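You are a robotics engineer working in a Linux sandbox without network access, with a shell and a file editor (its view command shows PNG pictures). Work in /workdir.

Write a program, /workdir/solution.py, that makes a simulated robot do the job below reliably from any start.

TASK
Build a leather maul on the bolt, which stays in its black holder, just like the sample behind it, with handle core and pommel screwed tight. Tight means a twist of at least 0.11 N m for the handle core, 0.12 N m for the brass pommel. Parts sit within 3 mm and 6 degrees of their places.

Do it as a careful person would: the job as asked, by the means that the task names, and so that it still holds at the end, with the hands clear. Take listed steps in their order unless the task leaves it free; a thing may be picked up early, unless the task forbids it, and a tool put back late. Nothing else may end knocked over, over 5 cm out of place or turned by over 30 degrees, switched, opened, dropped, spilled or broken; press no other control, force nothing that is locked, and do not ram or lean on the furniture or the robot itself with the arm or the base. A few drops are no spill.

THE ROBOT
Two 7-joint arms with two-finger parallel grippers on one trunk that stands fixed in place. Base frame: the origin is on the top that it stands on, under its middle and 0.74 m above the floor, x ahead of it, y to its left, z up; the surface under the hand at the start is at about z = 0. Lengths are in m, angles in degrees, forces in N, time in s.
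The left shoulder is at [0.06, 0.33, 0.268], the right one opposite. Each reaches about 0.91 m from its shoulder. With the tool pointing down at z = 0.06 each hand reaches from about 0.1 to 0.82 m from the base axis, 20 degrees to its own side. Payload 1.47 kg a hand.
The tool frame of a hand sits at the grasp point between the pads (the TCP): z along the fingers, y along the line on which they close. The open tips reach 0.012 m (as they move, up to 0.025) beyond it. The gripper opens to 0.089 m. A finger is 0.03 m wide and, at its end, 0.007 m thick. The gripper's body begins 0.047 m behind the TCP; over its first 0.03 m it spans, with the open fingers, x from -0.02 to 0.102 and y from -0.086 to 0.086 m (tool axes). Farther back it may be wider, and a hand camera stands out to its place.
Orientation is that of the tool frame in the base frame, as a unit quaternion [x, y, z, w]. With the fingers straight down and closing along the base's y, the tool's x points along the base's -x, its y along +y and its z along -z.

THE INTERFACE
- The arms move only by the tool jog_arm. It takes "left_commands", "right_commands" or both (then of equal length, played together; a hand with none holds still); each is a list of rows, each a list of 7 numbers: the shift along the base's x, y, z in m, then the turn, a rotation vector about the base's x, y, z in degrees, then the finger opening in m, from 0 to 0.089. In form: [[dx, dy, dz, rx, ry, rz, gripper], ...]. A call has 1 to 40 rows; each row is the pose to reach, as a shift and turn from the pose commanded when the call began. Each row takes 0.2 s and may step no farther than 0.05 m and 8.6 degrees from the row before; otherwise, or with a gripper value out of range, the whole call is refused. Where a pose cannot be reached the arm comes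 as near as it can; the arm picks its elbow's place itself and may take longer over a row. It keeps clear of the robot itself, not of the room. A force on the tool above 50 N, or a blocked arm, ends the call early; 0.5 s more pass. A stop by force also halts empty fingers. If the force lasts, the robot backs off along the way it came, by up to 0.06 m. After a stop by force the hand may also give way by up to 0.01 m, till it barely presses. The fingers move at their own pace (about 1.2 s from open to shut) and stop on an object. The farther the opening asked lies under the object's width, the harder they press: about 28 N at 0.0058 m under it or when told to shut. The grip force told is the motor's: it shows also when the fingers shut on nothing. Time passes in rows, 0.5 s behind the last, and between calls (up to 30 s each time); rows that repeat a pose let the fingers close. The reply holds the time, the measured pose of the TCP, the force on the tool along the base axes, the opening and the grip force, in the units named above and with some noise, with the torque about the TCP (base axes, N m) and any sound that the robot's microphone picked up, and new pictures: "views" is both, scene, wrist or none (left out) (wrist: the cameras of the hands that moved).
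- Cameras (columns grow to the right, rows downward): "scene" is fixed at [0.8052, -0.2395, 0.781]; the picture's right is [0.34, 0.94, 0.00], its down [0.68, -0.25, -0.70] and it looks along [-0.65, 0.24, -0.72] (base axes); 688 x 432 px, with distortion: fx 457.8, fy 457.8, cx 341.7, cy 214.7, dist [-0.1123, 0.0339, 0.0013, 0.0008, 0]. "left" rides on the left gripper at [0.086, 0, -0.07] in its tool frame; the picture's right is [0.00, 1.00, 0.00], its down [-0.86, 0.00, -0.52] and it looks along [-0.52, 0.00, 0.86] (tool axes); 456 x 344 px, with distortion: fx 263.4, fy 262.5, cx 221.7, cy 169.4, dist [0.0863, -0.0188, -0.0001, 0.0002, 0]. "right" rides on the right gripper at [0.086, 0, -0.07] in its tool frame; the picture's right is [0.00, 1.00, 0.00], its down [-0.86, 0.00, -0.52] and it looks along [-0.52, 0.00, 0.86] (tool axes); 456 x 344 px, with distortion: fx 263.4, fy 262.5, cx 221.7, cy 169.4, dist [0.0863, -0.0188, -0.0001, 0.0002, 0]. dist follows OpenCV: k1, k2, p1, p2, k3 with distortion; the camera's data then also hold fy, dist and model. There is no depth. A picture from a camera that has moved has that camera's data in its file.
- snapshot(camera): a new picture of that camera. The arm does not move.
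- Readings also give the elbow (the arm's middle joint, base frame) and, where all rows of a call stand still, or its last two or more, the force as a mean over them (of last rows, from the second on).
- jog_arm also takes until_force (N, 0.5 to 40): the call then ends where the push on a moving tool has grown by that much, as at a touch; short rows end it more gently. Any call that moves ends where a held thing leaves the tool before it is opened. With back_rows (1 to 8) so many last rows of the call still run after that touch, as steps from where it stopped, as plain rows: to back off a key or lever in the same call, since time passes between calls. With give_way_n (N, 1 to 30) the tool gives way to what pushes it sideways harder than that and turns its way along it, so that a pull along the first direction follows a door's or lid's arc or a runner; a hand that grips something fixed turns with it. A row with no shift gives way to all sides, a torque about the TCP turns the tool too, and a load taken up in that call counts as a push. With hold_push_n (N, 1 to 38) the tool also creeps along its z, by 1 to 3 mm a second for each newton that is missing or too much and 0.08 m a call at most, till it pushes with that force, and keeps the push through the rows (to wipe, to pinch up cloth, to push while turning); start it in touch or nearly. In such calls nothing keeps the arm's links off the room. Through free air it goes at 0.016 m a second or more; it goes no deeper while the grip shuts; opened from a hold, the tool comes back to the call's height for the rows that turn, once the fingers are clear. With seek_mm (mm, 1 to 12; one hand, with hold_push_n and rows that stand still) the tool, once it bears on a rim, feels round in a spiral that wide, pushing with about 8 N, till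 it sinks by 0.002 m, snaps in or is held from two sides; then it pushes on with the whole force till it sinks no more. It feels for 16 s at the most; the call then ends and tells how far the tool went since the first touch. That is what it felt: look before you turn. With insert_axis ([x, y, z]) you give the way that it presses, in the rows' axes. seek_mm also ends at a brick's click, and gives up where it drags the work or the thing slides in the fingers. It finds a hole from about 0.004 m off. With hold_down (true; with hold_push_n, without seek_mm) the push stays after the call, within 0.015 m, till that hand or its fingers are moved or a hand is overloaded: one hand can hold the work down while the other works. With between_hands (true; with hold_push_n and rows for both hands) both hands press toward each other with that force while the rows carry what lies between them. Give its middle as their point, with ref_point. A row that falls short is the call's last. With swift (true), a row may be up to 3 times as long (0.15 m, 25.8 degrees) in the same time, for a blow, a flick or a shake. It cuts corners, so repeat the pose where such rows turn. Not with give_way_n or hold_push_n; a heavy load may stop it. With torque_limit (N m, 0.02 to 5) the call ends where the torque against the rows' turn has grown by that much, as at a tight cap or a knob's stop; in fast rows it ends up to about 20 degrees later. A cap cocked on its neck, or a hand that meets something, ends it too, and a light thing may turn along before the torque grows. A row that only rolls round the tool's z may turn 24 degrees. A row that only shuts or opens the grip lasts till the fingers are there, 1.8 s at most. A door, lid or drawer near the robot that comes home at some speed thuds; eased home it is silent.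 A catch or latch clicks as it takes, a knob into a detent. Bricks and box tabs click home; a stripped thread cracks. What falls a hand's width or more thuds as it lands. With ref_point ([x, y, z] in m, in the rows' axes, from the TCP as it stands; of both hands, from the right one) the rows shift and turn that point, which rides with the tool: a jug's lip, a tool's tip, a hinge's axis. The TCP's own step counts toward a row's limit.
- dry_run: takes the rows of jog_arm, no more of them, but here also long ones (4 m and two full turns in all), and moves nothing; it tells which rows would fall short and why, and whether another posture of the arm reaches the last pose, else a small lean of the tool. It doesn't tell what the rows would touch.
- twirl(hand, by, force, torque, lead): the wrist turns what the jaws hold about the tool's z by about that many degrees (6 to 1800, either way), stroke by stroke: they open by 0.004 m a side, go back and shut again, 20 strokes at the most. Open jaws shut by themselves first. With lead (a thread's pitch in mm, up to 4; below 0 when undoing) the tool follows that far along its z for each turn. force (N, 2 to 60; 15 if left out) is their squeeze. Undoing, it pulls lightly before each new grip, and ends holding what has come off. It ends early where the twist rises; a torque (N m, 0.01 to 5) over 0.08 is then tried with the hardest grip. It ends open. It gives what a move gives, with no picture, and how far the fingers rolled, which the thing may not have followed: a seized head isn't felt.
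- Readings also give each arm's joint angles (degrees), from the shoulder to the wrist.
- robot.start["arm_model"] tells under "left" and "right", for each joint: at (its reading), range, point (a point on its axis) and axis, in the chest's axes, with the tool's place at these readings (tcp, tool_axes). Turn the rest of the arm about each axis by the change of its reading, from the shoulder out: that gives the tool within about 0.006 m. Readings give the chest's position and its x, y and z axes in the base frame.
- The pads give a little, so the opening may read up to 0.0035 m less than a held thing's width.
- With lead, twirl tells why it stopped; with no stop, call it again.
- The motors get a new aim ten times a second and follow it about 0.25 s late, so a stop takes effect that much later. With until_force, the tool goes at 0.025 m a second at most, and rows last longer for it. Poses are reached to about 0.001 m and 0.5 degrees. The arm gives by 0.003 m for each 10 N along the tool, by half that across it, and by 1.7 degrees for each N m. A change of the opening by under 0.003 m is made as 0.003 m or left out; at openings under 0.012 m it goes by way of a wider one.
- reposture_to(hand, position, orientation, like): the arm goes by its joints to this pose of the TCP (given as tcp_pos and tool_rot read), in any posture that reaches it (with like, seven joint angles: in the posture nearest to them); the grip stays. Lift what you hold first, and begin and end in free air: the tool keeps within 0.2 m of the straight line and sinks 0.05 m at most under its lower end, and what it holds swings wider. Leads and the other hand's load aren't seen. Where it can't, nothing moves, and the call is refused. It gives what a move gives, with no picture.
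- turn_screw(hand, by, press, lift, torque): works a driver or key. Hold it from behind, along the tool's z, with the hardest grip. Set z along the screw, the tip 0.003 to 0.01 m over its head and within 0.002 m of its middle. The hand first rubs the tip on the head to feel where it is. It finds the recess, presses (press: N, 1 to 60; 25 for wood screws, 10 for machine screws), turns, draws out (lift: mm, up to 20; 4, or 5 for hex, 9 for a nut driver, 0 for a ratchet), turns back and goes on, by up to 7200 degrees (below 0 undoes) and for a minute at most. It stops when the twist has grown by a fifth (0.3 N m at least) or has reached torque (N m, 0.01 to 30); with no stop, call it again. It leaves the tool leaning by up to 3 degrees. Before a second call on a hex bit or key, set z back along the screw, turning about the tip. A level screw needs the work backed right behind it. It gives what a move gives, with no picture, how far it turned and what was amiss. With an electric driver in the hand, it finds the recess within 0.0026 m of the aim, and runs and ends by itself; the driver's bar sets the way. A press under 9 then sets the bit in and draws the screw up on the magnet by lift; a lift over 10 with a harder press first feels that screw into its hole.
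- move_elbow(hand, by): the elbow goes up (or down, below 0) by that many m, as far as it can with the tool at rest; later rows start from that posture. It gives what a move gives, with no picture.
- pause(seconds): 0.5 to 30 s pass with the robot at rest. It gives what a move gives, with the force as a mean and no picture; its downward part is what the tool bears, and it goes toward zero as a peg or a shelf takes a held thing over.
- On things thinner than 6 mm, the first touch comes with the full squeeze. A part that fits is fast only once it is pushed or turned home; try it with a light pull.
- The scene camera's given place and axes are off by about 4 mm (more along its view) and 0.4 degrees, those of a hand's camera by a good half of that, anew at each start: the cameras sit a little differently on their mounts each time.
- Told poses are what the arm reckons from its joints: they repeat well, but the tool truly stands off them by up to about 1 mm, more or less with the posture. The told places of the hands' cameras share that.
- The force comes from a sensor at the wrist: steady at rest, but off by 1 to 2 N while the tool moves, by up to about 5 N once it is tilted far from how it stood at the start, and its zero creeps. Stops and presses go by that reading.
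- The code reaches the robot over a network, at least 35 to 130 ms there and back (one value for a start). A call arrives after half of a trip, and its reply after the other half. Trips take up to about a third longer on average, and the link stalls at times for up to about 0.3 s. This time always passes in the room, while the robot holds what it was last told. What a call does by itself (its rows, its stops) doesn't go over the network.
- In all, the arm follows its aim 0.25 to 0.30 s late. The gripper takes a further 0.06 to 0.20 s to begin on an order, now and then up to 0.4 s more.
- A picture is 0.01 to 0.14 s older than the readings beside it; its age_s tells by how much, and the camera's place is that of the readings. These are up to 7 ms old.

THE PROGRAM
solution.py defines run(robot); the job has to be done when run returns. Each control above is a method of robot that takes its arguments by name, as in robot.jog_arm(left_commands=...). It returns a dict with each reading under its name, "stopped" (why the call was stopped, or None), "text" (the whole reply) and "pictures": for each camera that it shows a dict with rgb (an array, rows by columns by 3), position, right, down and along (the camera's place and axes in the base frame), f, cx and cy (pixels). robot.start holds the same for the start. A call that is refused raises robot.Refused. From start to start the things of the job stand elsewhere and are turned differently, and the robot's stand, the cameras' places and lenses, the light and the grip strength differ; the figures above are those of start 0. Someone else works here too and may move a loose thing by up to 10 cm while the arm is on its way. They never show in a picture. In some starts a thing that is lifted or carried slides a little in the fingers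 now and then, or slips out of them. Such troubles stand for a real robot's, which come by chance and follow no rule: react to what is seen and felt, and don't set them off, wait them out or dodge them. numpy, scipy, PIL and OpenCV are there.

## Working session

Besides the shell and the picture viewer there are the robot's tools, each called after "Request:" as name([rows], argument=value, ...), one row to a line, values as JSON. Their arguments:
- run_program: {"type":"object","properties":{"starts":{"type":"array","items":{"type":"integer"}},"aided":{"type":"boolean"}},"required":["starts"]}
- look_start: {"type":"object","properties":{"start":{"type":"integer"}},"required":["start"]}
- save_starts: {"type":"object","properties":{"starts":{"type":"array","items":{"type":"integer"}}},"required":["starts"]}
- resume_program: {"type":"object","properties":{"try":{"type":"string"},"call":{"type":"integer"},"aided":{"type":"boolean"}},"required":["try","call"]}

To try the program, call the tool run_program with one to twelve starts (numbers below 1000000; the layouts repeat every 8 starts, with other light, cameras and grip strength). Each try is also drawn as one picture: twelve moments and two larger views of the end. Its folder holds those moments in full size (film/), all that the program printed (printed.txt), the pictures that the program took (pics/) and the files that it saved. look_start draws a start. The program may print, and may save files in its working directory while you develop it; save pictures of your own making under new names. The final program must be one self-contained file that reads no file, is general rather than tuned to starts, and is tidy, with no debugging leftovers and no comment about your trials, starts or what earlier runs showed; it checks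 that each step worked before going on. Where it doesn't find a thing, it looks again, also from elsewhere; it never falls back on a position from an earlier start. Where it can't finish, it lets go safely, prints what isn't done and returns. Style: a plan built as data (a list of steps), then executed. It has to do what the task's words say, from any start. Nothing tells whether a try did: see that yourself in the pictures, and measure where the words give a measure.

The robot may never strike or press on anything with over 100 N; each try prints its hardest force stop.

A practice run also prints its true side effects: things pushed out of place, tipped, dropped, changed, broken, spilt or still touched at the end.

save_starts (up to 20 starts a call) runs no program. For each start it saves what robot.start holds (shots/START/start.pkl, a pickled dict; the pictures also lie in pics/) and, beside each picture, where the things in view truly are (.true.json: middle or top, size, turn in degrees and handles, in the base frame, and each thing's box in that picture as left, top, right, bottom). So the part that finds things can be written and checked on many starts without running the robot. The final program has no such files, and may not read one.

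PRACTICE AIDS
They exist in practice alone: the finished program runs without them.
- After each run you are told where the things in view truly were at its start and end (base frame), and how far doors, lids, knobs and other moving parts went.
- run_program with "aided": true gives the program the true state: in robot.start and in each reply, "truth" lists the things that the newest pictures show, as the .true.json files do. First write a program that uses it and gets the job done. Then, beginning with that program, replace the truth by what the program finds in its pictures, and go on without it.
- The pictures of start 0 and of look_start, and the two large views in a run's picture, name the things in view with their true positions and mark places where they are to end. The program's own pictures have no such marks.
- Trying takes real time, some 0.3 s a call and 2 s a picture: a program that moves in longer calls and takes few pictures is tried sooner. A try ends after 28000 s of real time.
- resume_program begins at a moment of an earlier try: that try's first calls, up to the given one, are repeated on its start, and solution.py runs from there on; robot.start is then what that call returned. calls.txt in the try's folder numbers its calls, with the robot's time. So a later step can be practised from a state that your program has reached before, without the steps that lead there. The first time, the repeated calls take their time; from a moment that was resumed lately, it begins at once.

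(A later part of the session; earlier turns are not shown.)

```bash
cd /workdir && cat src/a_kin.py src/b_vis.py
```

```text
import heapq
from dataclasses import dataclass, field

import cv2
import numpy as np
from scipy.ndimage import maximum_filter
from scipy.optimize import least_squares
from scipy.spatial.transform import Rotation

HANDS = ("right", "left")
UP = np.array([0.0, 0.0, 1.0])


class Failed(Exception):
    """A step could not be done."""


# --------------------------------------------------------------------------------------------
# The arms. Figures are those of the right arm with all joints at zero, from its shoulder;
# the left arm is its mirror image.
# --------------------------------------------------------------------------------------------

SHOULDER = np.array([0.06, -0.33, 0.268])
MIRROR = {"right": np.array([1.0, 1.0, 1.0]), "left": np.array([1.0, -1.0, 1.0])}
ELBOW = np.array([0.0525, 0.0, 0.293])
WRIST = np.array([-0.025, 0.0, 0.6355])
TCP = np.array([-0.101, 0.0, 0.8825])
JOINT_POINTS = (np.zeros(3), np.zeros(3), np.zeros(3), ELBOW, WRIST, WRIST, TCP)
TOOL_FLIP = np.array([-1.0, -1.0, 1.0])
JOINT_LOW = np.array([-165.0, -105.0, -165.0, 30.0, -150.0, -80.0, -160.0])
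JOINT_HIGH = np.array([165.0, 105.0, 165.0, 174.0, 150.0, 150.0, 160.0])
PARKED = np.array([95.0, 0.0, -125.0, 90.0, 0.0, 90.0, 0.0])
PALM_DEPTH = 0.047
FULL_OPENING = 0.089

LINK_CAPSULES = (
    (1, (0, 0, -0.08), (0, -0.003, 0), 0.050),
    (2, (0, 0.03, 0), (0, 0.085, 0), 0.052),
    (2, (0, 0.088, 0.03), (0, 0.085, 0.10), 0.044),
    (2, (0, 0.05, 0.12), (0, 0, 0.14), 0.048),
    (3, (0, 0, 0.18), (0.0525, 0.02, 0.293), 0.052),
    (4, (0.0525, -0.02, 0.293), (0.0525, -0.07, 0.293), 0.050),
    (4, (0.01, -0.065, 0.31), (-0.025, -0.05, 0.35), 0.046),
    (4, (-0.025, 0, 0.37), (-0.025, 0, 0.49), 0.043),
    (5, (-0.025, -0.03, 0.53), (-0.025, -0.065, 0.57), 0.034),
    (5, (-0.025, -0.06, 0.60), (-0.025, -0.055, 0.6355), 0.038),
    (6, (-0.025, -0.025, 0.6355), (-0.025, 0.008, 0.6355), 0.045),
    (6, (-0.06, 0, 0.625), (-0.095, 0, 0.62), 0.044),
    (6, (-0.101, 0, 0.645), (-0.101, 0, 0.7325), 0.040),
)


def other_hand(hand):
    return HANDS[1 - HANDS.index(hand)]


def beads(start, end, radius, spacing=0.035):
    """Spheres (x, y, z, radius) along a line."""
    count = int(np.ceil(np.linalg.norm(np.subtract(end, start)) / spacing)) + 1
    return np.column_stack([np.linspace(start, end, count), np.full(count, radius)])


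LINK_SPHERES = np.vstack([beads(*capsule[1:]) for capsule in LINK_CAPSULES])
LINK_OF_SPHERE = np.concatenate([[c[0]] * len(beads(*c[1:])) for c in LINK_CAPSULES])


def unit(v):
    return v / np.maximum(np.linalg.norm(v, axis=-1, keepdims=True), 1e-12)


def dot(a, b):
    return np.sum(a * b, axis=-1)


def wrap(degrees):
    return (degrees + 180.0) % 360.0 - 180.0


def turn(axis, degrees):
    """Rotation matrices about the y or z axis, for any array of angles."""
    c, s = np.cos(np.radians(degrees)), np.sin(np.radians(degrees))
    o, i = np.zeros_like(c), np.ones_like(c)
    cells = {"y": [c, o, s, o, i, o, -s, o, c], "z": [c, -s, o, s, c, o, o, o, i]}[axis]
    return np.stack(cells, axis=-1).reshape(np.shape(c) + (3, 3))


def tool_axes(yaw, tilt=0.0):
    """Fingers down, the camera on the side of `yaw`; a tilt leans the hand away from it."""
    return turn("z", yaw) @ np.diag([1.0, -1.0, -1.0]) @ turn("y", tilt)


def link_frames(joints):
    """Rotation and shift of each link of the right arm, for an array of postures."""
    rot = np.broadcast_to(np.eye(3), (len(joints), 3, 3))
    pos = np.broadcast_to(SHOULDER, (len(joints), 3))
    frames = []
    for i, point in enumerate(JOINT_POINTS):
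        turned = rot @ turn("zy"[i % 2], joints[:, i])
        rot, pos = turned, pos + (rot - turned) @ point
        frames.append((rot, pos))
    return frames


def forward(hand, joints):
    """Places and axes of the tool for an array of postures."""
    rot, pos = link_frames(np.atleast_2d(joints))[-1]
    mirror = MIRROR[hand]
    return (rot @ TCP + pos) * mirror, rot * TOOL_FLIP * np.outer(mirror, mirror)


def inverse(hand, pos, axes, swing, flipped):
    """Postures that reach the poses, or NaN. `swing` sets the wrist round the tool's axis."""
    mirror = MIRROR[hand]
    rot7 = axes * np.outer(mirror, mirror) * TOOL_FLIP
    z6 = rot7[..., 2]
    reach = pos * mirror - SHOULDER
    inward = unit(dot(reach, z6)[..., None] * z6 - reach)
    angle = np.radians(swing)[..., None]
    x6 = np.cos(angle) * inward + np.sin(angle) * np.cross(z6, inward)
    y6 = np.cross(z6, x6)
    q7 = np.arctan2(dot(rot7[..., 0], y6), dot(rot7[..., 0], x6))
    wrist = reach + (WRIST - TCP)[0] * x6 + (WRIST - TCP)[2] * z6
    fore = WRIST - ELBOW
    with np.errstate(invalid="ignore", divide="ignore"):
        bend = np.arccos((dot(wrist, wrist) - ELBOW @ ELBOW - fore @ fore)
                         / (2 * np.linalg.norm(ELBOW) * np.linalg.norm(fore)))
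        q4 = bend + np.arctan2(ELBOW[0], ELBOW[2]) - np.arctan2(fore[0], fore[2])
        rot4 = turn("y", np.degrees(q4))
        local = ELBOW + rot4 @ fore
        slope = np.arctan2(local[..., 0], local[..., 2])
        line = unit(wrist)
        across = unit(y6 - dot(y6, line)[..., None] * line)
        share = (-dot(y6, line) / dot(y6, across) / np.tan(q4 - slope))[..., None]
        outward = share * across + np.sqrt(1 - share ** 2) * np.cross(across, line)
    rot3 = np.stack([outward, np.cross(line, outward), line], axis=-1) @ turn("y", -np.degrees(slope))
    sign = np.where(flipped, -1.0, 1.0)
    q1 = np.arctan2(sign * rot3[..., 1, 2], sign * rot3[..., 0, 2])
    q2 = sign * np.arccos(np.clip(rot3[..., 2, 2], -1, 1))
    q3 = np.arctan2(sign * rot3[..., 2, 1], -sign * rot3[..., 2, 0])
    rest = np.swapaxes(rot3 @ rot4, -1, -2) @ np.stack(np.broadcast_arrays(x6, y6, z6), axis=-1)
    q5 = np.arctan2(-rest[..., 0, 1], rest[..., 1, 1])
    q6 = np.arctan2(-rest[..., 2, 0], rest[..., 2, 2])
    return np.degrees(np.stack(np.broadcast_arrays(q1, q2, q3, q4, q5, q6, q7), axis=-1))


def in_range(joints):
    return np.all((joints >= JOINT_LOW) & (joints <= JOINT_HIGH), axis=-1)


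def tip_reach(opening):
    """How far the finger tips stand out beyond the TCP; they swing on 55 mm links."""
    return np.sqrt(0.055 ** 2 - (opening / 2 - 0.009) ** 2) - 0.030


def hand_spheres(opening):
    """The gripper as spheres in the tool frame; the first two mark the middles of the pads."""
    tip, pad = tip_reach(opening), opening / 2
    pads = [(0, side * (pad + 0.002), tip - 0.014, 0.002) for side in (-1, 1)]
    half = [(x, pad + 0.0035, tip - 0.004, 0.004) for x in (-0.0115, 0.0, 0.0115)]
    half += [(x, pad + 0.005, tip - 0.016, 0.007) for x in (-0.009, 0.009)]
    half += [(x, pad + 0.007, tip - 0.032, 0.009) for x in (-0.008, 0.008)]
    half += [(0, pad + 0.013, tip - 0.046, 0.015), (0, pad + 0.024, tip - 0.060, 0.013),
             (0, 0.046 + 0.32 * opening, -0.04 - 0.33 * opening, 0.013),
             (0, 0.032, -0.067, 0.022), (0, 0.023, -0.095, 0.030), (0, 0.012, -0.130, 0.038),
             (0, 0.044, -0.168, 0.015)]
    middle = [(0, 0, -0.067, 0.022), (-0.041, 0, -0.100, 0.025), (-0.041, 0, -0.125, 0.025),
              (0.087, 0, -0.072, 0.022), (0.055, 0, -0.100, 0.012)]
    half = np.array(half)
    return np.vstack([pads, half, half * [1, -1, 1, 1], middle])


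def arm_spheres(hand, joints, tool_spheres):
    """Centres (posture, sphere, 3) and radii of the links' spheres, then of the tool's."""
    frames = link_frames(joints)
    centres = [LINK_SPHERES[LINK_OF_SPHERE == i + 1, :3] @ np.swapaxes(rot, 1, 2) + pos[:, None]
               for i, (rot, pos) in enumerate(frames[:6])]
    rot, pos = frames[6]
    on_tool = tool_spheres[:, :3] * MIRROR[hand] * TOOL_FLIP + TCP
    centres.append(on_tool @ np.swapaxes(rot, 1, 2) + pos[:, None])
    radii = np.concatenate([LINK_SPHERES[:, 3], tool_spheres[:, 3]])
    return np.concatenate(centres, axis=1) * MIRROR[hand], radii


# --------------------------------------------------------------------------------------------
# Free space and paths through it
# --------------------------------------------------------------------------------------------

WALL_X = -0.175
# The robot keeps GUARD from its own arms and stays outside the balls round their bases;
# the middles of its pads keep PAD_GUARD from those balls.
GUARD, PAD_GUARD = 0.011, 0.024
BASE_BALLS = np.array([(x, y, z, radius) for y in (-0.33, 0.33) for x, z, radius in (
    (0.033, 0.081, 0.063), (0.074, 0.063, 0.064), (0.068, 0.135, 0.053))])
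TRUNK_SPHERES = np.vstack([beads((0, 0, 0.10), (-0.14, 0, 0.85), 0.020, 0.025),
                           beads((-0.07, 0.008, 0.092), (0.048, 0.008, 0.092), 0.022, 0.02),
                           beads((-0.07, -0.008, 0.092), (0.048, -0.008, 0.092), 0.022, 0.02), BASE_BALLS])
TRUNK_PILLARS = [(0, 0, 0.050, 0.047), (0, 0, 0.042, 0.085)] + [
    (0.06, y, radius, top) for y in (-0.33, 0.33) for radius, top in ((0.064, 0.012), (0.047, 0.32))]
NEIGHBOURS = ((0.42, 0.07), (0.55, 0.33))   # beyond this |y|, other work stands this high


def sphere_gaps(centres, radii, others, other_radii):
    squares = (dot(centres, centres)[..., None] + dot(others, others)[..., None, :]
               - 2 * centres @ np.swapaxes(others, -1, -2))
    return np.sqrt(np.maximum(squares, 0)) - radii[:, None] - other_radii


def pillar_gaps(centres, radii, pillars):
    """Gaps to upright cylinders (x, y, radius, top) that stand on the bench."""
    aside = np.hypot(centres[..., 0, None] - pillars[:, 0],
                     centres[..., 1, None] - pillars[:, 1]) - pillars[:, 2]
    above = centres[..., 2, None] - pillars[:, 3]
    outside = np.hypot(np.maximum(aside, 0), np.maximum(above, 0))
    return outside + np.minimum(np.maximum(aside, above), 0) - radii[:, None]


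class Space:
    """What one arm has to keep clear of, given the other arm's posture."""

    def __init__(self, hand, other_joints, pillars):
        self.hand = hand
        centres, radii = arm_spheres(other_hand(hand), other_joints[None], hand_spheres(FULL_OPENING))
        self.spheres = np.vstack([TRUNK_SPHERES, np.column_stack([centres[0], radii + GUARD])])
        self.pillars = np.array(TRUNK_PILLARS + list(pillars), float)

    def gaps(self, joints, tool_spheres, bench=True):
        """The gap at each posture to each obstacle. The links are known less exactly than the hand."""
        centres, radii = arm_spheres(self.hand, np.atleast_2d(joints), tool_spheres)
        link = np.concatenate([LINK_OF_SPHERE, np.full(len(tool_spheres), 7)])
        own, outer, moving = link <= 2, link >= 5, link >= 2
        own_radii, radii = radii[own] + GUARD, radii + np.where(link < 7, 0.004, 0.0)
        c, r, pads = centres[:, moving], radii[moving], centres[:, link == 7][:, :2]
        gaps = [sphere_gaps(c, r, self.spheres[:, :3], self.spheres[:, 3]).min(axis=(1, 2)),
                sphere_gaps(centres[:, outer], radii[outer], centres[:, own], own_radii).min(axis=(1, 2)),
                sphere_gaps(pads, np.full(2, PAD_GUARD), BASE_BALLS[:, :3], BASE_BALLS[:, 3]).min(axis=(1, 2)),
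                (c[..., 0] - r - WALL_X).min(axis=1)]
        for beyond, height in NEIGHBOURS:
            gaps.append((np.maximum(beyond - np.abs(c[..., 1]), c[..., 2] - height) - r).min(axis=1))
        solid = np.ones(len(r), bool) if bench else r > 0.01
        gaps.append((c[:, solid, 2] - r[solid]).min(axis=1))
        return np.column_stack([*gaps, pillar_gaps(centres[:, outer], radii[outer], self.pillars).min(axis=1)])

    def clearance(self, joints, tool_spheres, bench=True):
        return self.gaps(joints, tool_spheres, bench).min(axis=1)


def stopovers(hand, start, goal, rng, count):
    """Postures with the fingers down that a path may pass through."""
    ends, _ = forward(hand, np.array([start, goal]))
    pos = rng.uniform((0.16, -0.36, 0.16), (0.48, 0.36, 0.40), (count, 3))
    near = ends[rng.integers(0, 2, count)] + rng.uniform((0, -0.06, 0), (0.16, 0.06, 0.25), (count, 3))
    pos = np.where(rng.random((count, 1)) < 0.5, near, pos)
    joints = inverse(hand, pos, tool_axes(np.zeros(count)), rng.uniform(-30, 30, count),
                     rng.random(count) < 0.5)
    share = np.clip(rng.uniform(-0.5, 1.5, count), 0, 1)
    joints[:, 6] = start[6] + share * (goal[6] - start[6])
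    return joints[in_range(joints)]


def find_path(space, start, goal, tool_spheres, rng, direct=True, margin=0.025):
    """Postures from start to goal between which the joints can move straight, or None.

    Near an end that has less room than the margin, the path may have as little as that end."""
    ends = np.array([start, goal])
    end_pos, _ = forward(space.hand, ends)
    end_gaps = space.gaps(ends, tool_spheres)
    end_gaps = np.minimum(end_gaps, np.maximum(end_gaps.min(axis=1, keepdims=True), 0.007))
    end_gaps = np.minimum(0.7 * end_gaps, end_gaps - 0.002)

    def clear(joints):
        pos, _ = forward(space.hand, joints)
        away = np.linalg.norm(pos[:, None] - end_pos, axis=2, keepdims=True)
        need = np.minimum(margin, (end_gaps + 0.1 * away).min(axis=1))
        return (space.gaps(joints, tool_spheres) >= need).all(axis=1)

    def line_clear(a, b):
        line = np.linspace(a, b, int(np.abs(b - a).max() / 1.5) + 3)
        return clear(line[::6]).all() and clear(line).all()

    if direct and line_clear(start, goal):
        return [goal]
    for count in (200, 600):
        nodes = stopovers(space.hand, start, goal, rng, count)
        nodes = np.vstack([ends, nodes[clear(nodes)]])
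        heights = forward(space.hand, nodes)[0][:, 2]
        cost = np.linalg.norm((nodes[:, None] - nodes) * [1, 1, 0.7, 1, 0.5, 0.5, 0.2], axis=2)
        cost += 10 + 50 * heights
        queue, came_from = [(0.0, 0.0, 0, 0)], {}
        for _ in range(4 * count):
            if not queue:
                break
            _, spent, node, parent = heapq.heappop(queue)
            if node in came_from or (node and not line_clear(nodes[parent], nodes[node])):
                continue
            came_from[node] = parent
            if node == 1:
                path = []
                while node:
                    path.insert(0, nodes[node])
                    node = came_from[node]
                return path
            for i in set(range(1 if node else 2, len(nodes))) - set(came_from):
                ahead = 0.0 if i == 1 else 1.5 * cost[i, 1]
                heapq.heappush(queue, (spent + cost[node, i] + ahead, spent + cost[node, i], i, node))
    return [goal] if line_clear(start, goal) else None

# --------------------------------------------------------------------------------------------
# The parts
# --------------------------------------------------------------------------------------------

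@dataclass(frozen=True)
class Shape:
    """A turned part: (radius, height) from its foot up, its bore, and a rod on top."""
    material: str
    profile: tuple
    bore: float = 0.0
    rod: tuple = None

    @property
    def radius(self):
        return max(r for r, _ in self.profile)

    @property
    def height(self):
        return self.profile[-1][1]

    @property
    def slope(self):
        """How far (radians) its axis dips when it lies on its side."""
        far, length = self.rod or self.profile[1]
        return np.arctan2(self.profile[0][0] - far, length)


def ring(material, foot, top, height, bore):
    return Shape(material, ((foot / 2, 0.0), (top / 2, height)), bore / 2)


BANDS, BAND = 11, 0.0095
PLATE, SPACER, CORE, POMMEL = "brass plate", "steel spacer", "handle core", "brass pommel"
DISCS = {f"{size} mm rawhide disc": ring("rawhide", size / 1000, (size - 4) / 1000, 0.014, 0.011)
         for size in (58, 54, 50, 46, 42)}
WASHERS = {f"{colour} washer": ring(colour, 0.032, 0.032, BAND, 0.015)
           for colour in ("black", "brown", "red", "tan")}
SHAPES = {
    PLATE: ring("brass", 0.048, 0.048, 0.008, 0.0115),
    SPACER: ring("steel", 0.038, 0.038, 0.008, 0.0115),
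    CORE: Shape("brass", ((0.0188, 0.0), (0.016, 0.012)), rod=(0.007, 0.116)),
    POMMEL: Shape("brass", ((0.0162, 0.0), (0.0167, 0.012), (0.015, 0.014), (0.0117, 0.0154),
                            (0.007, 0.0164), (0.0014, 0.0168))),
    **DISCS, **WASHERS,
}
HEAD = (PLATE, *DISCS, SPACER)
SEAT, BOLT_TOP, BOLT_RADIUS, BOLT_FLAT = 0.022, 0.1185, 0.005, 0.0038
CORE_TOP, PITCH = 0.126, 0.0015
CORE_FOOT = SEAT + sum(SHAPES[name].height for name in HEAD)
GRIP_FOOT = CORE_FOOT + SHAPES[CORE].height
SAMPLE_GRIP_FOOT = GRIP_FOOT + 0.0025

# Redness, lightness and blueness against the bench (logarithms), and how much they vary.
TINTS = {
    "black": ((-0.09, -0.95, 0.20), (0.05, 0.28, 0.08)),
    "brown": ((0.21, -0.62, 0.02), (0.08, 0.25, 0.09)),
    "red": ((0.62, -0.68, 0.18), (0.15, 0.25, 0.08)),
    "tan": ((0.10, 0.10, -0.14), (0.05, 0.20, 0.07)),
    "rawhide": ((-0.04, 0.28, 0.05), (0.04, 0.16, 0.06)),
    "steel": ((-0.09, 0.15, 0.21), (0.04, 0.28, 0.06)),
    "brass": ((0.06, 0.05, -0.47), (0.09, 0.35, 0.15)),
}
EDGE_TINTS = {"black": (-0.03, -1.65, 0.11), "brown": (0.35, -1.31, -0.19),
              "red": (0.98, -1.53, 0.05), "tan": (0.16, -0.42, -0.26)}


# --------------------------------------------------------------------------------------------
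# Seeing
# --------------------------------------------------------------------------------------------

class View:
    """A hand camera's picture. `mount` corrects its told place and axes (camera axes)."""

    def __init__(self, picture, opening, mount, wood=None, stray=0.0):
        self.rgb = np.asarray(picture["rgb"], np.float32)
        self.focal = np.array([picture["f"], picture.get("fy", picture["f"])])
        self.centre = np.array([picture["cx"], picture["cy"]])
        self.dist = np.asarray(picture.get("dist", np.zeros(5)), float)
        self.told_pos = np.asarray(picture["position"], float) - stray
        self.told_axes = np.column_stack([picture[k] for k in ("right", "down", "along")])
        self.tool_axes = self.told_axes @ CAMERA_AXES.T
        self.tcp = self.told_pos - self.tool_axes @ CAMERA_PLACE
        self.remount(np.zeros(6))
        self.free = self.mask_fingers(opening)
        self.remount(mount)
        self.wood = self.bench_colour() if wood is None else wood

    def bench_colour(self):
        colours, seen = self.sample(bench_grid(0.0, 0.005, ((0.05, 0.43), (-0.36, 0.36))))
        return np.median(colours[seen], axis=0)

    def tint(self, colours):
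        ratio = np.log(np.maximum(colours, 4.0) / self.wood)
        return ratio - ratio[..., 1:2] * [1, 0, 1]

    def brass(self, points):
        """How much like brass the points look, from 0 to 1."""
        colours, seen = self.sample(points)
        tint = self.tint(colours)
        return (np.clip((-tint[..., 2] - 0.18) / 0.2, 0, 1) * np.clip((0.4 - tint[..., 0]) / 0.15, 0, 1)
                * (tint[..., 1] > -1.2) * seen)

    def grain(self):
        """How clear the edge at each pixel is, and twice its angle, as a complex number."""
        down, right = np.gradient(cv2.GaussianBlur(np.sqrt(self.rgb + 10), None, 1.2), axis=(0, 1))
        slopes = right + 1j * down
        return np.sum(slopes ** 2, axis=2) / (np.sum(np.abs(slopes) ** 2, axis=2) + 0.15 ** 2) * self.free

    def remount(self, mount):
        self.pos = self.told_pos + self.told_axes @ mount[:3]
        self.axes = self.told_axes @ Rotation.from_rotvec(mount[3:]).as_matrix()

    def mask_fingers(self, opening):
        tip, pad = tip_reach(opening), opening / 2
        free = np.ones(self.rgb.shape[:2], np.uint8)
        for side in (-1, 1):
            corners = np.array([(x, side * y, z) for x in (-0.017, 0.017) for y, z in (
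                (pad - 0.002, tip + 0.002), (pad + 0.010, tip + 0.002),
                (pad - 0.002, -0.045), (pad + 0.030, -0.045))])
            pixels = self.project(self.tcp + corners @ self.tool_axes.T)
            cv2.fillConvexPoly(free, cv2.convexHull(np.round(pixels).astype(np.int32)), 0)
        free[[0, 1, -2, -1]] = free[:, [0, 1, -2, -1]] = 0
        return free.astype(np.float32)

    def project(self, points):
        local = (points - self.pos) @ self.axes
        depth = np.maximum(local[..., 2], 1e-4)
        x, y = np.clip(local[..., 0] / depth, -1.6, 1.6), np.clip(local[..., 1] / depth, -1.6, 1.6)
        k1, k2, p1, p2, k3 = self.dist
        rr = x * x + y * y
        gain = 1 + rr * (k1 + rr * (k2 + rr * k3))
        bent = np.stack([x * gain + 2 * p1 * x * y + p2 * (rr + 2 * x * x),
                         y * gain + 2 * p2 * x * y + p1 * (rr + 2 * y * y)], axis=-1)
        return bent * self.focal + self.centre

    def at(self, pixels):
        """Colours at the pixels, and whether they are in sight."""
        grid = pixels.reshape(-1, pixels.shape[-2], 2).astype(np.float32)
        colours = cv2.remap(self.rgb, grid, None, cv2.INTER_CUBIC, borderMode=cv2.BORDER_REPLICATE)
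        seen = cv2.remap(self.free, grid, None, cv2.INTER_NEAREST) > 0.5
        return colours.reshape(pixels.shape[:-1] + (3,)), seen.reshape(pixels.shape[:-1])

    def sample(self, points):
        return self.at(self.project(points))

    def colour(self, points):
        """The median colour over the points, or None if most are hidden."""
        colours, seen = self.sample(points)
        return np.maximum(np.median(colours[seen], axis=0), 1.0) if seen.mean() > 0.25 else None


CAMERA_PLACE = np.array([0.08565, 0.0, -0.0698])
CAMERA_AXES = np.array([[0.0, -0.8555, -0.5178], [1.0, 0.0, 0.0], [0.0, -0.5178, 0.8555]])
BENCH = ((-0.10, 0.56), (-0.42, 0.43))
GRID = 0.001


def bench_grid(height, step=GRID, area=BENCH):
    x, y = np.meshgrid(np.arange(*area[0], step), np.arange(*area[1], step), indexing="ij")
    return np.stack([x, y, np.full_like(x, height)], axis=-1)


def round_about(count):
    angles = (np.arange(count) + 0.5) * 2 * np.pi / count
    return np.column_stack([np.cos(angles), np.sin(angles), np.zeros(count)])


def circles(foot, radii, height, count=32):
    return foot + height * UP + np.multiply.outer(radii, round_about(count))


def around(up, count):
    """Directions all round an axis."""
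    aside = unit(np.cross(UP, up)) if abs(up[2]) < 0.999 else unit(np.cross(up, [1.0, 0.0, 0.0]))
    return round_about(count)[:, :2] @ [np.cross(aside, up), aside]


def rim_edge(middle, up, radius, outward):
    """An edge is its points, the way outward at each of them, and the way along it."""
    return np.array([middle + outward * radius, outward, np.cross(outward, up)])


def side_edges(view, foot, up, radii, heights):
    aside = unit(np.cross(foot - view.pos, up))
    outward = np.repeat([aside, -aside], len(heights), axis=0)
    points = foot + np.tile(heights, 2)[:, None] * up + np.resize(radii, len(outward))[:, None] * outward
    return np.array([points, outward, np.broadcast_to(up, outward.shape)])


def outline(view, shape, foot, up=UP):
    """The edges that a part shows to the camera."""
    (foot_r, _), (top_r, height) = shape.profile[0], shape.profile[-1]
    rim, sight = around(up, 48), unit(foot + up * height / 2 - view.pos)
    aside, from_below = unit(np.cross(sight, up)), sight @ up
    hole = shape.bore or BOLT_RADIUS
    edges = [rim_edge(foot, up, hole, rim[::2])] if from_below > 0.3 else []
    if len(shape.profile) > 2:
        skin = np.vstack([foot + around(up, 96) * r + up * z for r, z in shape.profile])
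        outward, rays = round_about(48)[:, :2] @ [aside, np.cross(aside, sight)], skin - view.pos
        edges.append([skin[np.argmax(rays / (rays @ sight)[:, None] @ outward.T, axis=0)], outward,
                      np.cross(outward, sight)])
        return np.hstack(edges + [rim_edge(foot, up, foot_r, rim[(rim @ sight < 0) & (from_below > 0.3)])])
    wall = unit(rim * height + up * (foot_r - top_r))
    near = dot(wall, unit(view.pos - foot - rim * foot_r)) > 0.15
    top = near | (from_below < -0.1)
    if shape.rod:
        rod_r, rod_top = shape.rod
        top &= (np.abs(rim @ aside) * top_r > rod_r + 0.002) | (rim @ sight < 0)
        edges.append(side_edges(view, foot, up, rod_r, np.linspace(height + 0.02, rod_top - 0.008, 16)))
    elif from_below < -0.3:
        edges.append(rim_edge(foot + up * height, up, hole, rim[::2]))
    if abs(from_below) < 0.4:
        share = np.linspace(0.2, 0.8, 4)
        edges.append(side_edges(view, foot, up, foot_r + share * (top_r - foot_r), share * height))
    return np.hstack(edges + [rim_edge(foot, up, foot_r, rim[near | (from_below > 0.1)]),
                              rim_edge(foot + up * height, up, top_r, rim[top])])


def edge_offsets(view, edges, reach):
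    """How far (pixels) the picture's edges lie from the given ones, along which normals, how clear."""
    points, outward, along = edges
    pixels = view.project(points)
    along = unit(view.project(points + 1e-4 * along) - pixels)
    normals = along[:, ::-1] * [1, -1]
    normals *= np.sign(dot(normals, view.project(points + 1e-4 * outward) - pixels) + 1e-12)[:, None]
    steps = np.arange(-reach - 1, reach + 1.01, 0.25)
    lines = pixels[:, None] + steps[:, None] * normals[:, None]
    colours, seen = view.at(lines + np.multiply.outer([-0.7, 0, 0.7], along)[:, :, None])
    colours = np.sqrt(np.maximum(colours.mean(axis=0), 0) + 10)
    slope = np.linalg.norm(colours[:, 6:] - colours[:, :-6], axis=2)
    steps = steps[3:-3]
    best = np.argmax((slope * np.exp(-0.5 * (steps / (1.2 * reach)) ** 2))[:, 1:-1], axis=1) + 1
    before, peak, after = (slope[np.arange(len(best)), best + i] for i in (-1, 0, 1))
    curve = np.minimum(before - 2 * peak + after, -1e-6)
    offsets = steps[best] + 0.25 * np.clip(0.5 * (before - after) / curve, -1.5, 1.5)
    return offsets, normals, peak ** 2 / (peak ** 2 + 0.6 ** 2), seen.all(axis=(0, 2))


@dataclass
class Fit:
    foot: np.ndarray
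    up: np.ndarray
    score: float
    seen: float


def fit_outline(views, edges_of, foot, reaches=(3, 2, 1.5, 1.5), ways=np.eye(3)[:2], up=UP, spins=np.eye(3)[:0]):
    """Shift edges_of(view, foot, up) along `ways` and turn them about `spins` till they lie on the pictures' edges."""
    foot, lever = np.array(foot, float), 0.02
    for reach in reaches:
        rows, offsets, weights, in_sight = [], [], [], []
        for view in views:
            points, outward, _ = edges = edges_of(view, foot, up)
            offset, normals, clear, seen = edge_offsets(view, edges, reach)
            pixels = view.project(points)
            motions = (*ways, *(np.cross(spin, points - foot) / lever for spin in spins), outward)
            rows.append(np.column_stack([dot(view.project(points + 1e-4 * motion) - pixels, normals) * 10
                                         for motion in motions]))
            offsets.append(offset)
            weights.append(clear * seen)
            in_sight.append(seen)
        rows, offsets, weights, in_sight = map(np.concatenate, (rows, offsets, weights, in_sight))
        damping = np.diag([0.02] * (len(motions) - 1) + [0.5])
        step = np.zeros(len(motions))
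        for spread in (reach, reach / 2, 0.5, 0.4):
            weighted = rows.T * (weights / (1 + ((offsets - rows @ step) / spread) ** 2))
            step = np.linalg.solve(weighted @ rows + damping, weighted @ offsets)
        foot = foot + step[:len(ways)] @ ways / 1000
        up = Rotation.from_rotvec(step[len(ways):-1] @ spins / 1000 / lever).apply(up)
    misfit = offsets - rows[:, :-1] @ step[:-1]
    score = np.sum(weights * np.exp(-0.5 * (misfit / 0.7) ** 2)) / max(in_sight.sum(), 1)
    return Fit(foot, up, score, in_sight.mean())


def fit_shape(views, shape, foot, up=UP, **options):
    """The place of a part that rests on the bench, and where it points if it lies on its side."""
    spins = np.eye(3)[2:] if abs(up[2]) < 0.9 else np.eye(3)[:0]
    return fit_outline(views, lambda view, *pose: outline(view, shape, *pose), foot, up=up, spins=spins, **options)


def round_things(view, area=BENCH):
    """Places (x, y) on the bench where the picture shows something round, and its radius."""
    grid = bench_grid(0.010, area=area)
    top_view, seen = view.sample(grid)
    seen &= np.linalg.norm(grid - view.pos, axis=2) < 2.4 * view.pos[2]
    top_view = cv2.GaussianBlur(np.sqrt(np.maximum(top_view, 0) + 10), None, 1.0)
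    dx, dy = np.gradient(top_view, axis=(0, 1))
    power = np.sum(dx * dx + dy * dy, axis=2) + 0.15 ** 2
    even = (np.sum(dx * dx - dy * dy, axis=2) / power * seen).astype(np.float32)
    odd = (np.sum(2 * dx * dy, axis=2) / power * seen).astype(np.float32)
    radii = np.array([16, 19, 21, 23, 25, 27])
    x, y = np.mgrid[-31:32, -31:32]
    responses = []
    for radius in radii:
        band = np.exp(-0.5 * (np.hypot(x, y) - radius) ** 2)
        kernel = band / band.sum() * np.exp(2j * np.arctan2(y, x))
        responses.append(cv2.filter2D(even, -1, kernel.real) + cv2.filter2D(odd, -1, kernel.imag))
    best = np.max(responses, axis=0)
    peaks = (best == maximum_filter(best, 21)) & (best > 0.45) & seen
    return zip(grid[peaks][:, :2], radii[np.argmax(responses, axis=0)[peaks]] * GRID)
```

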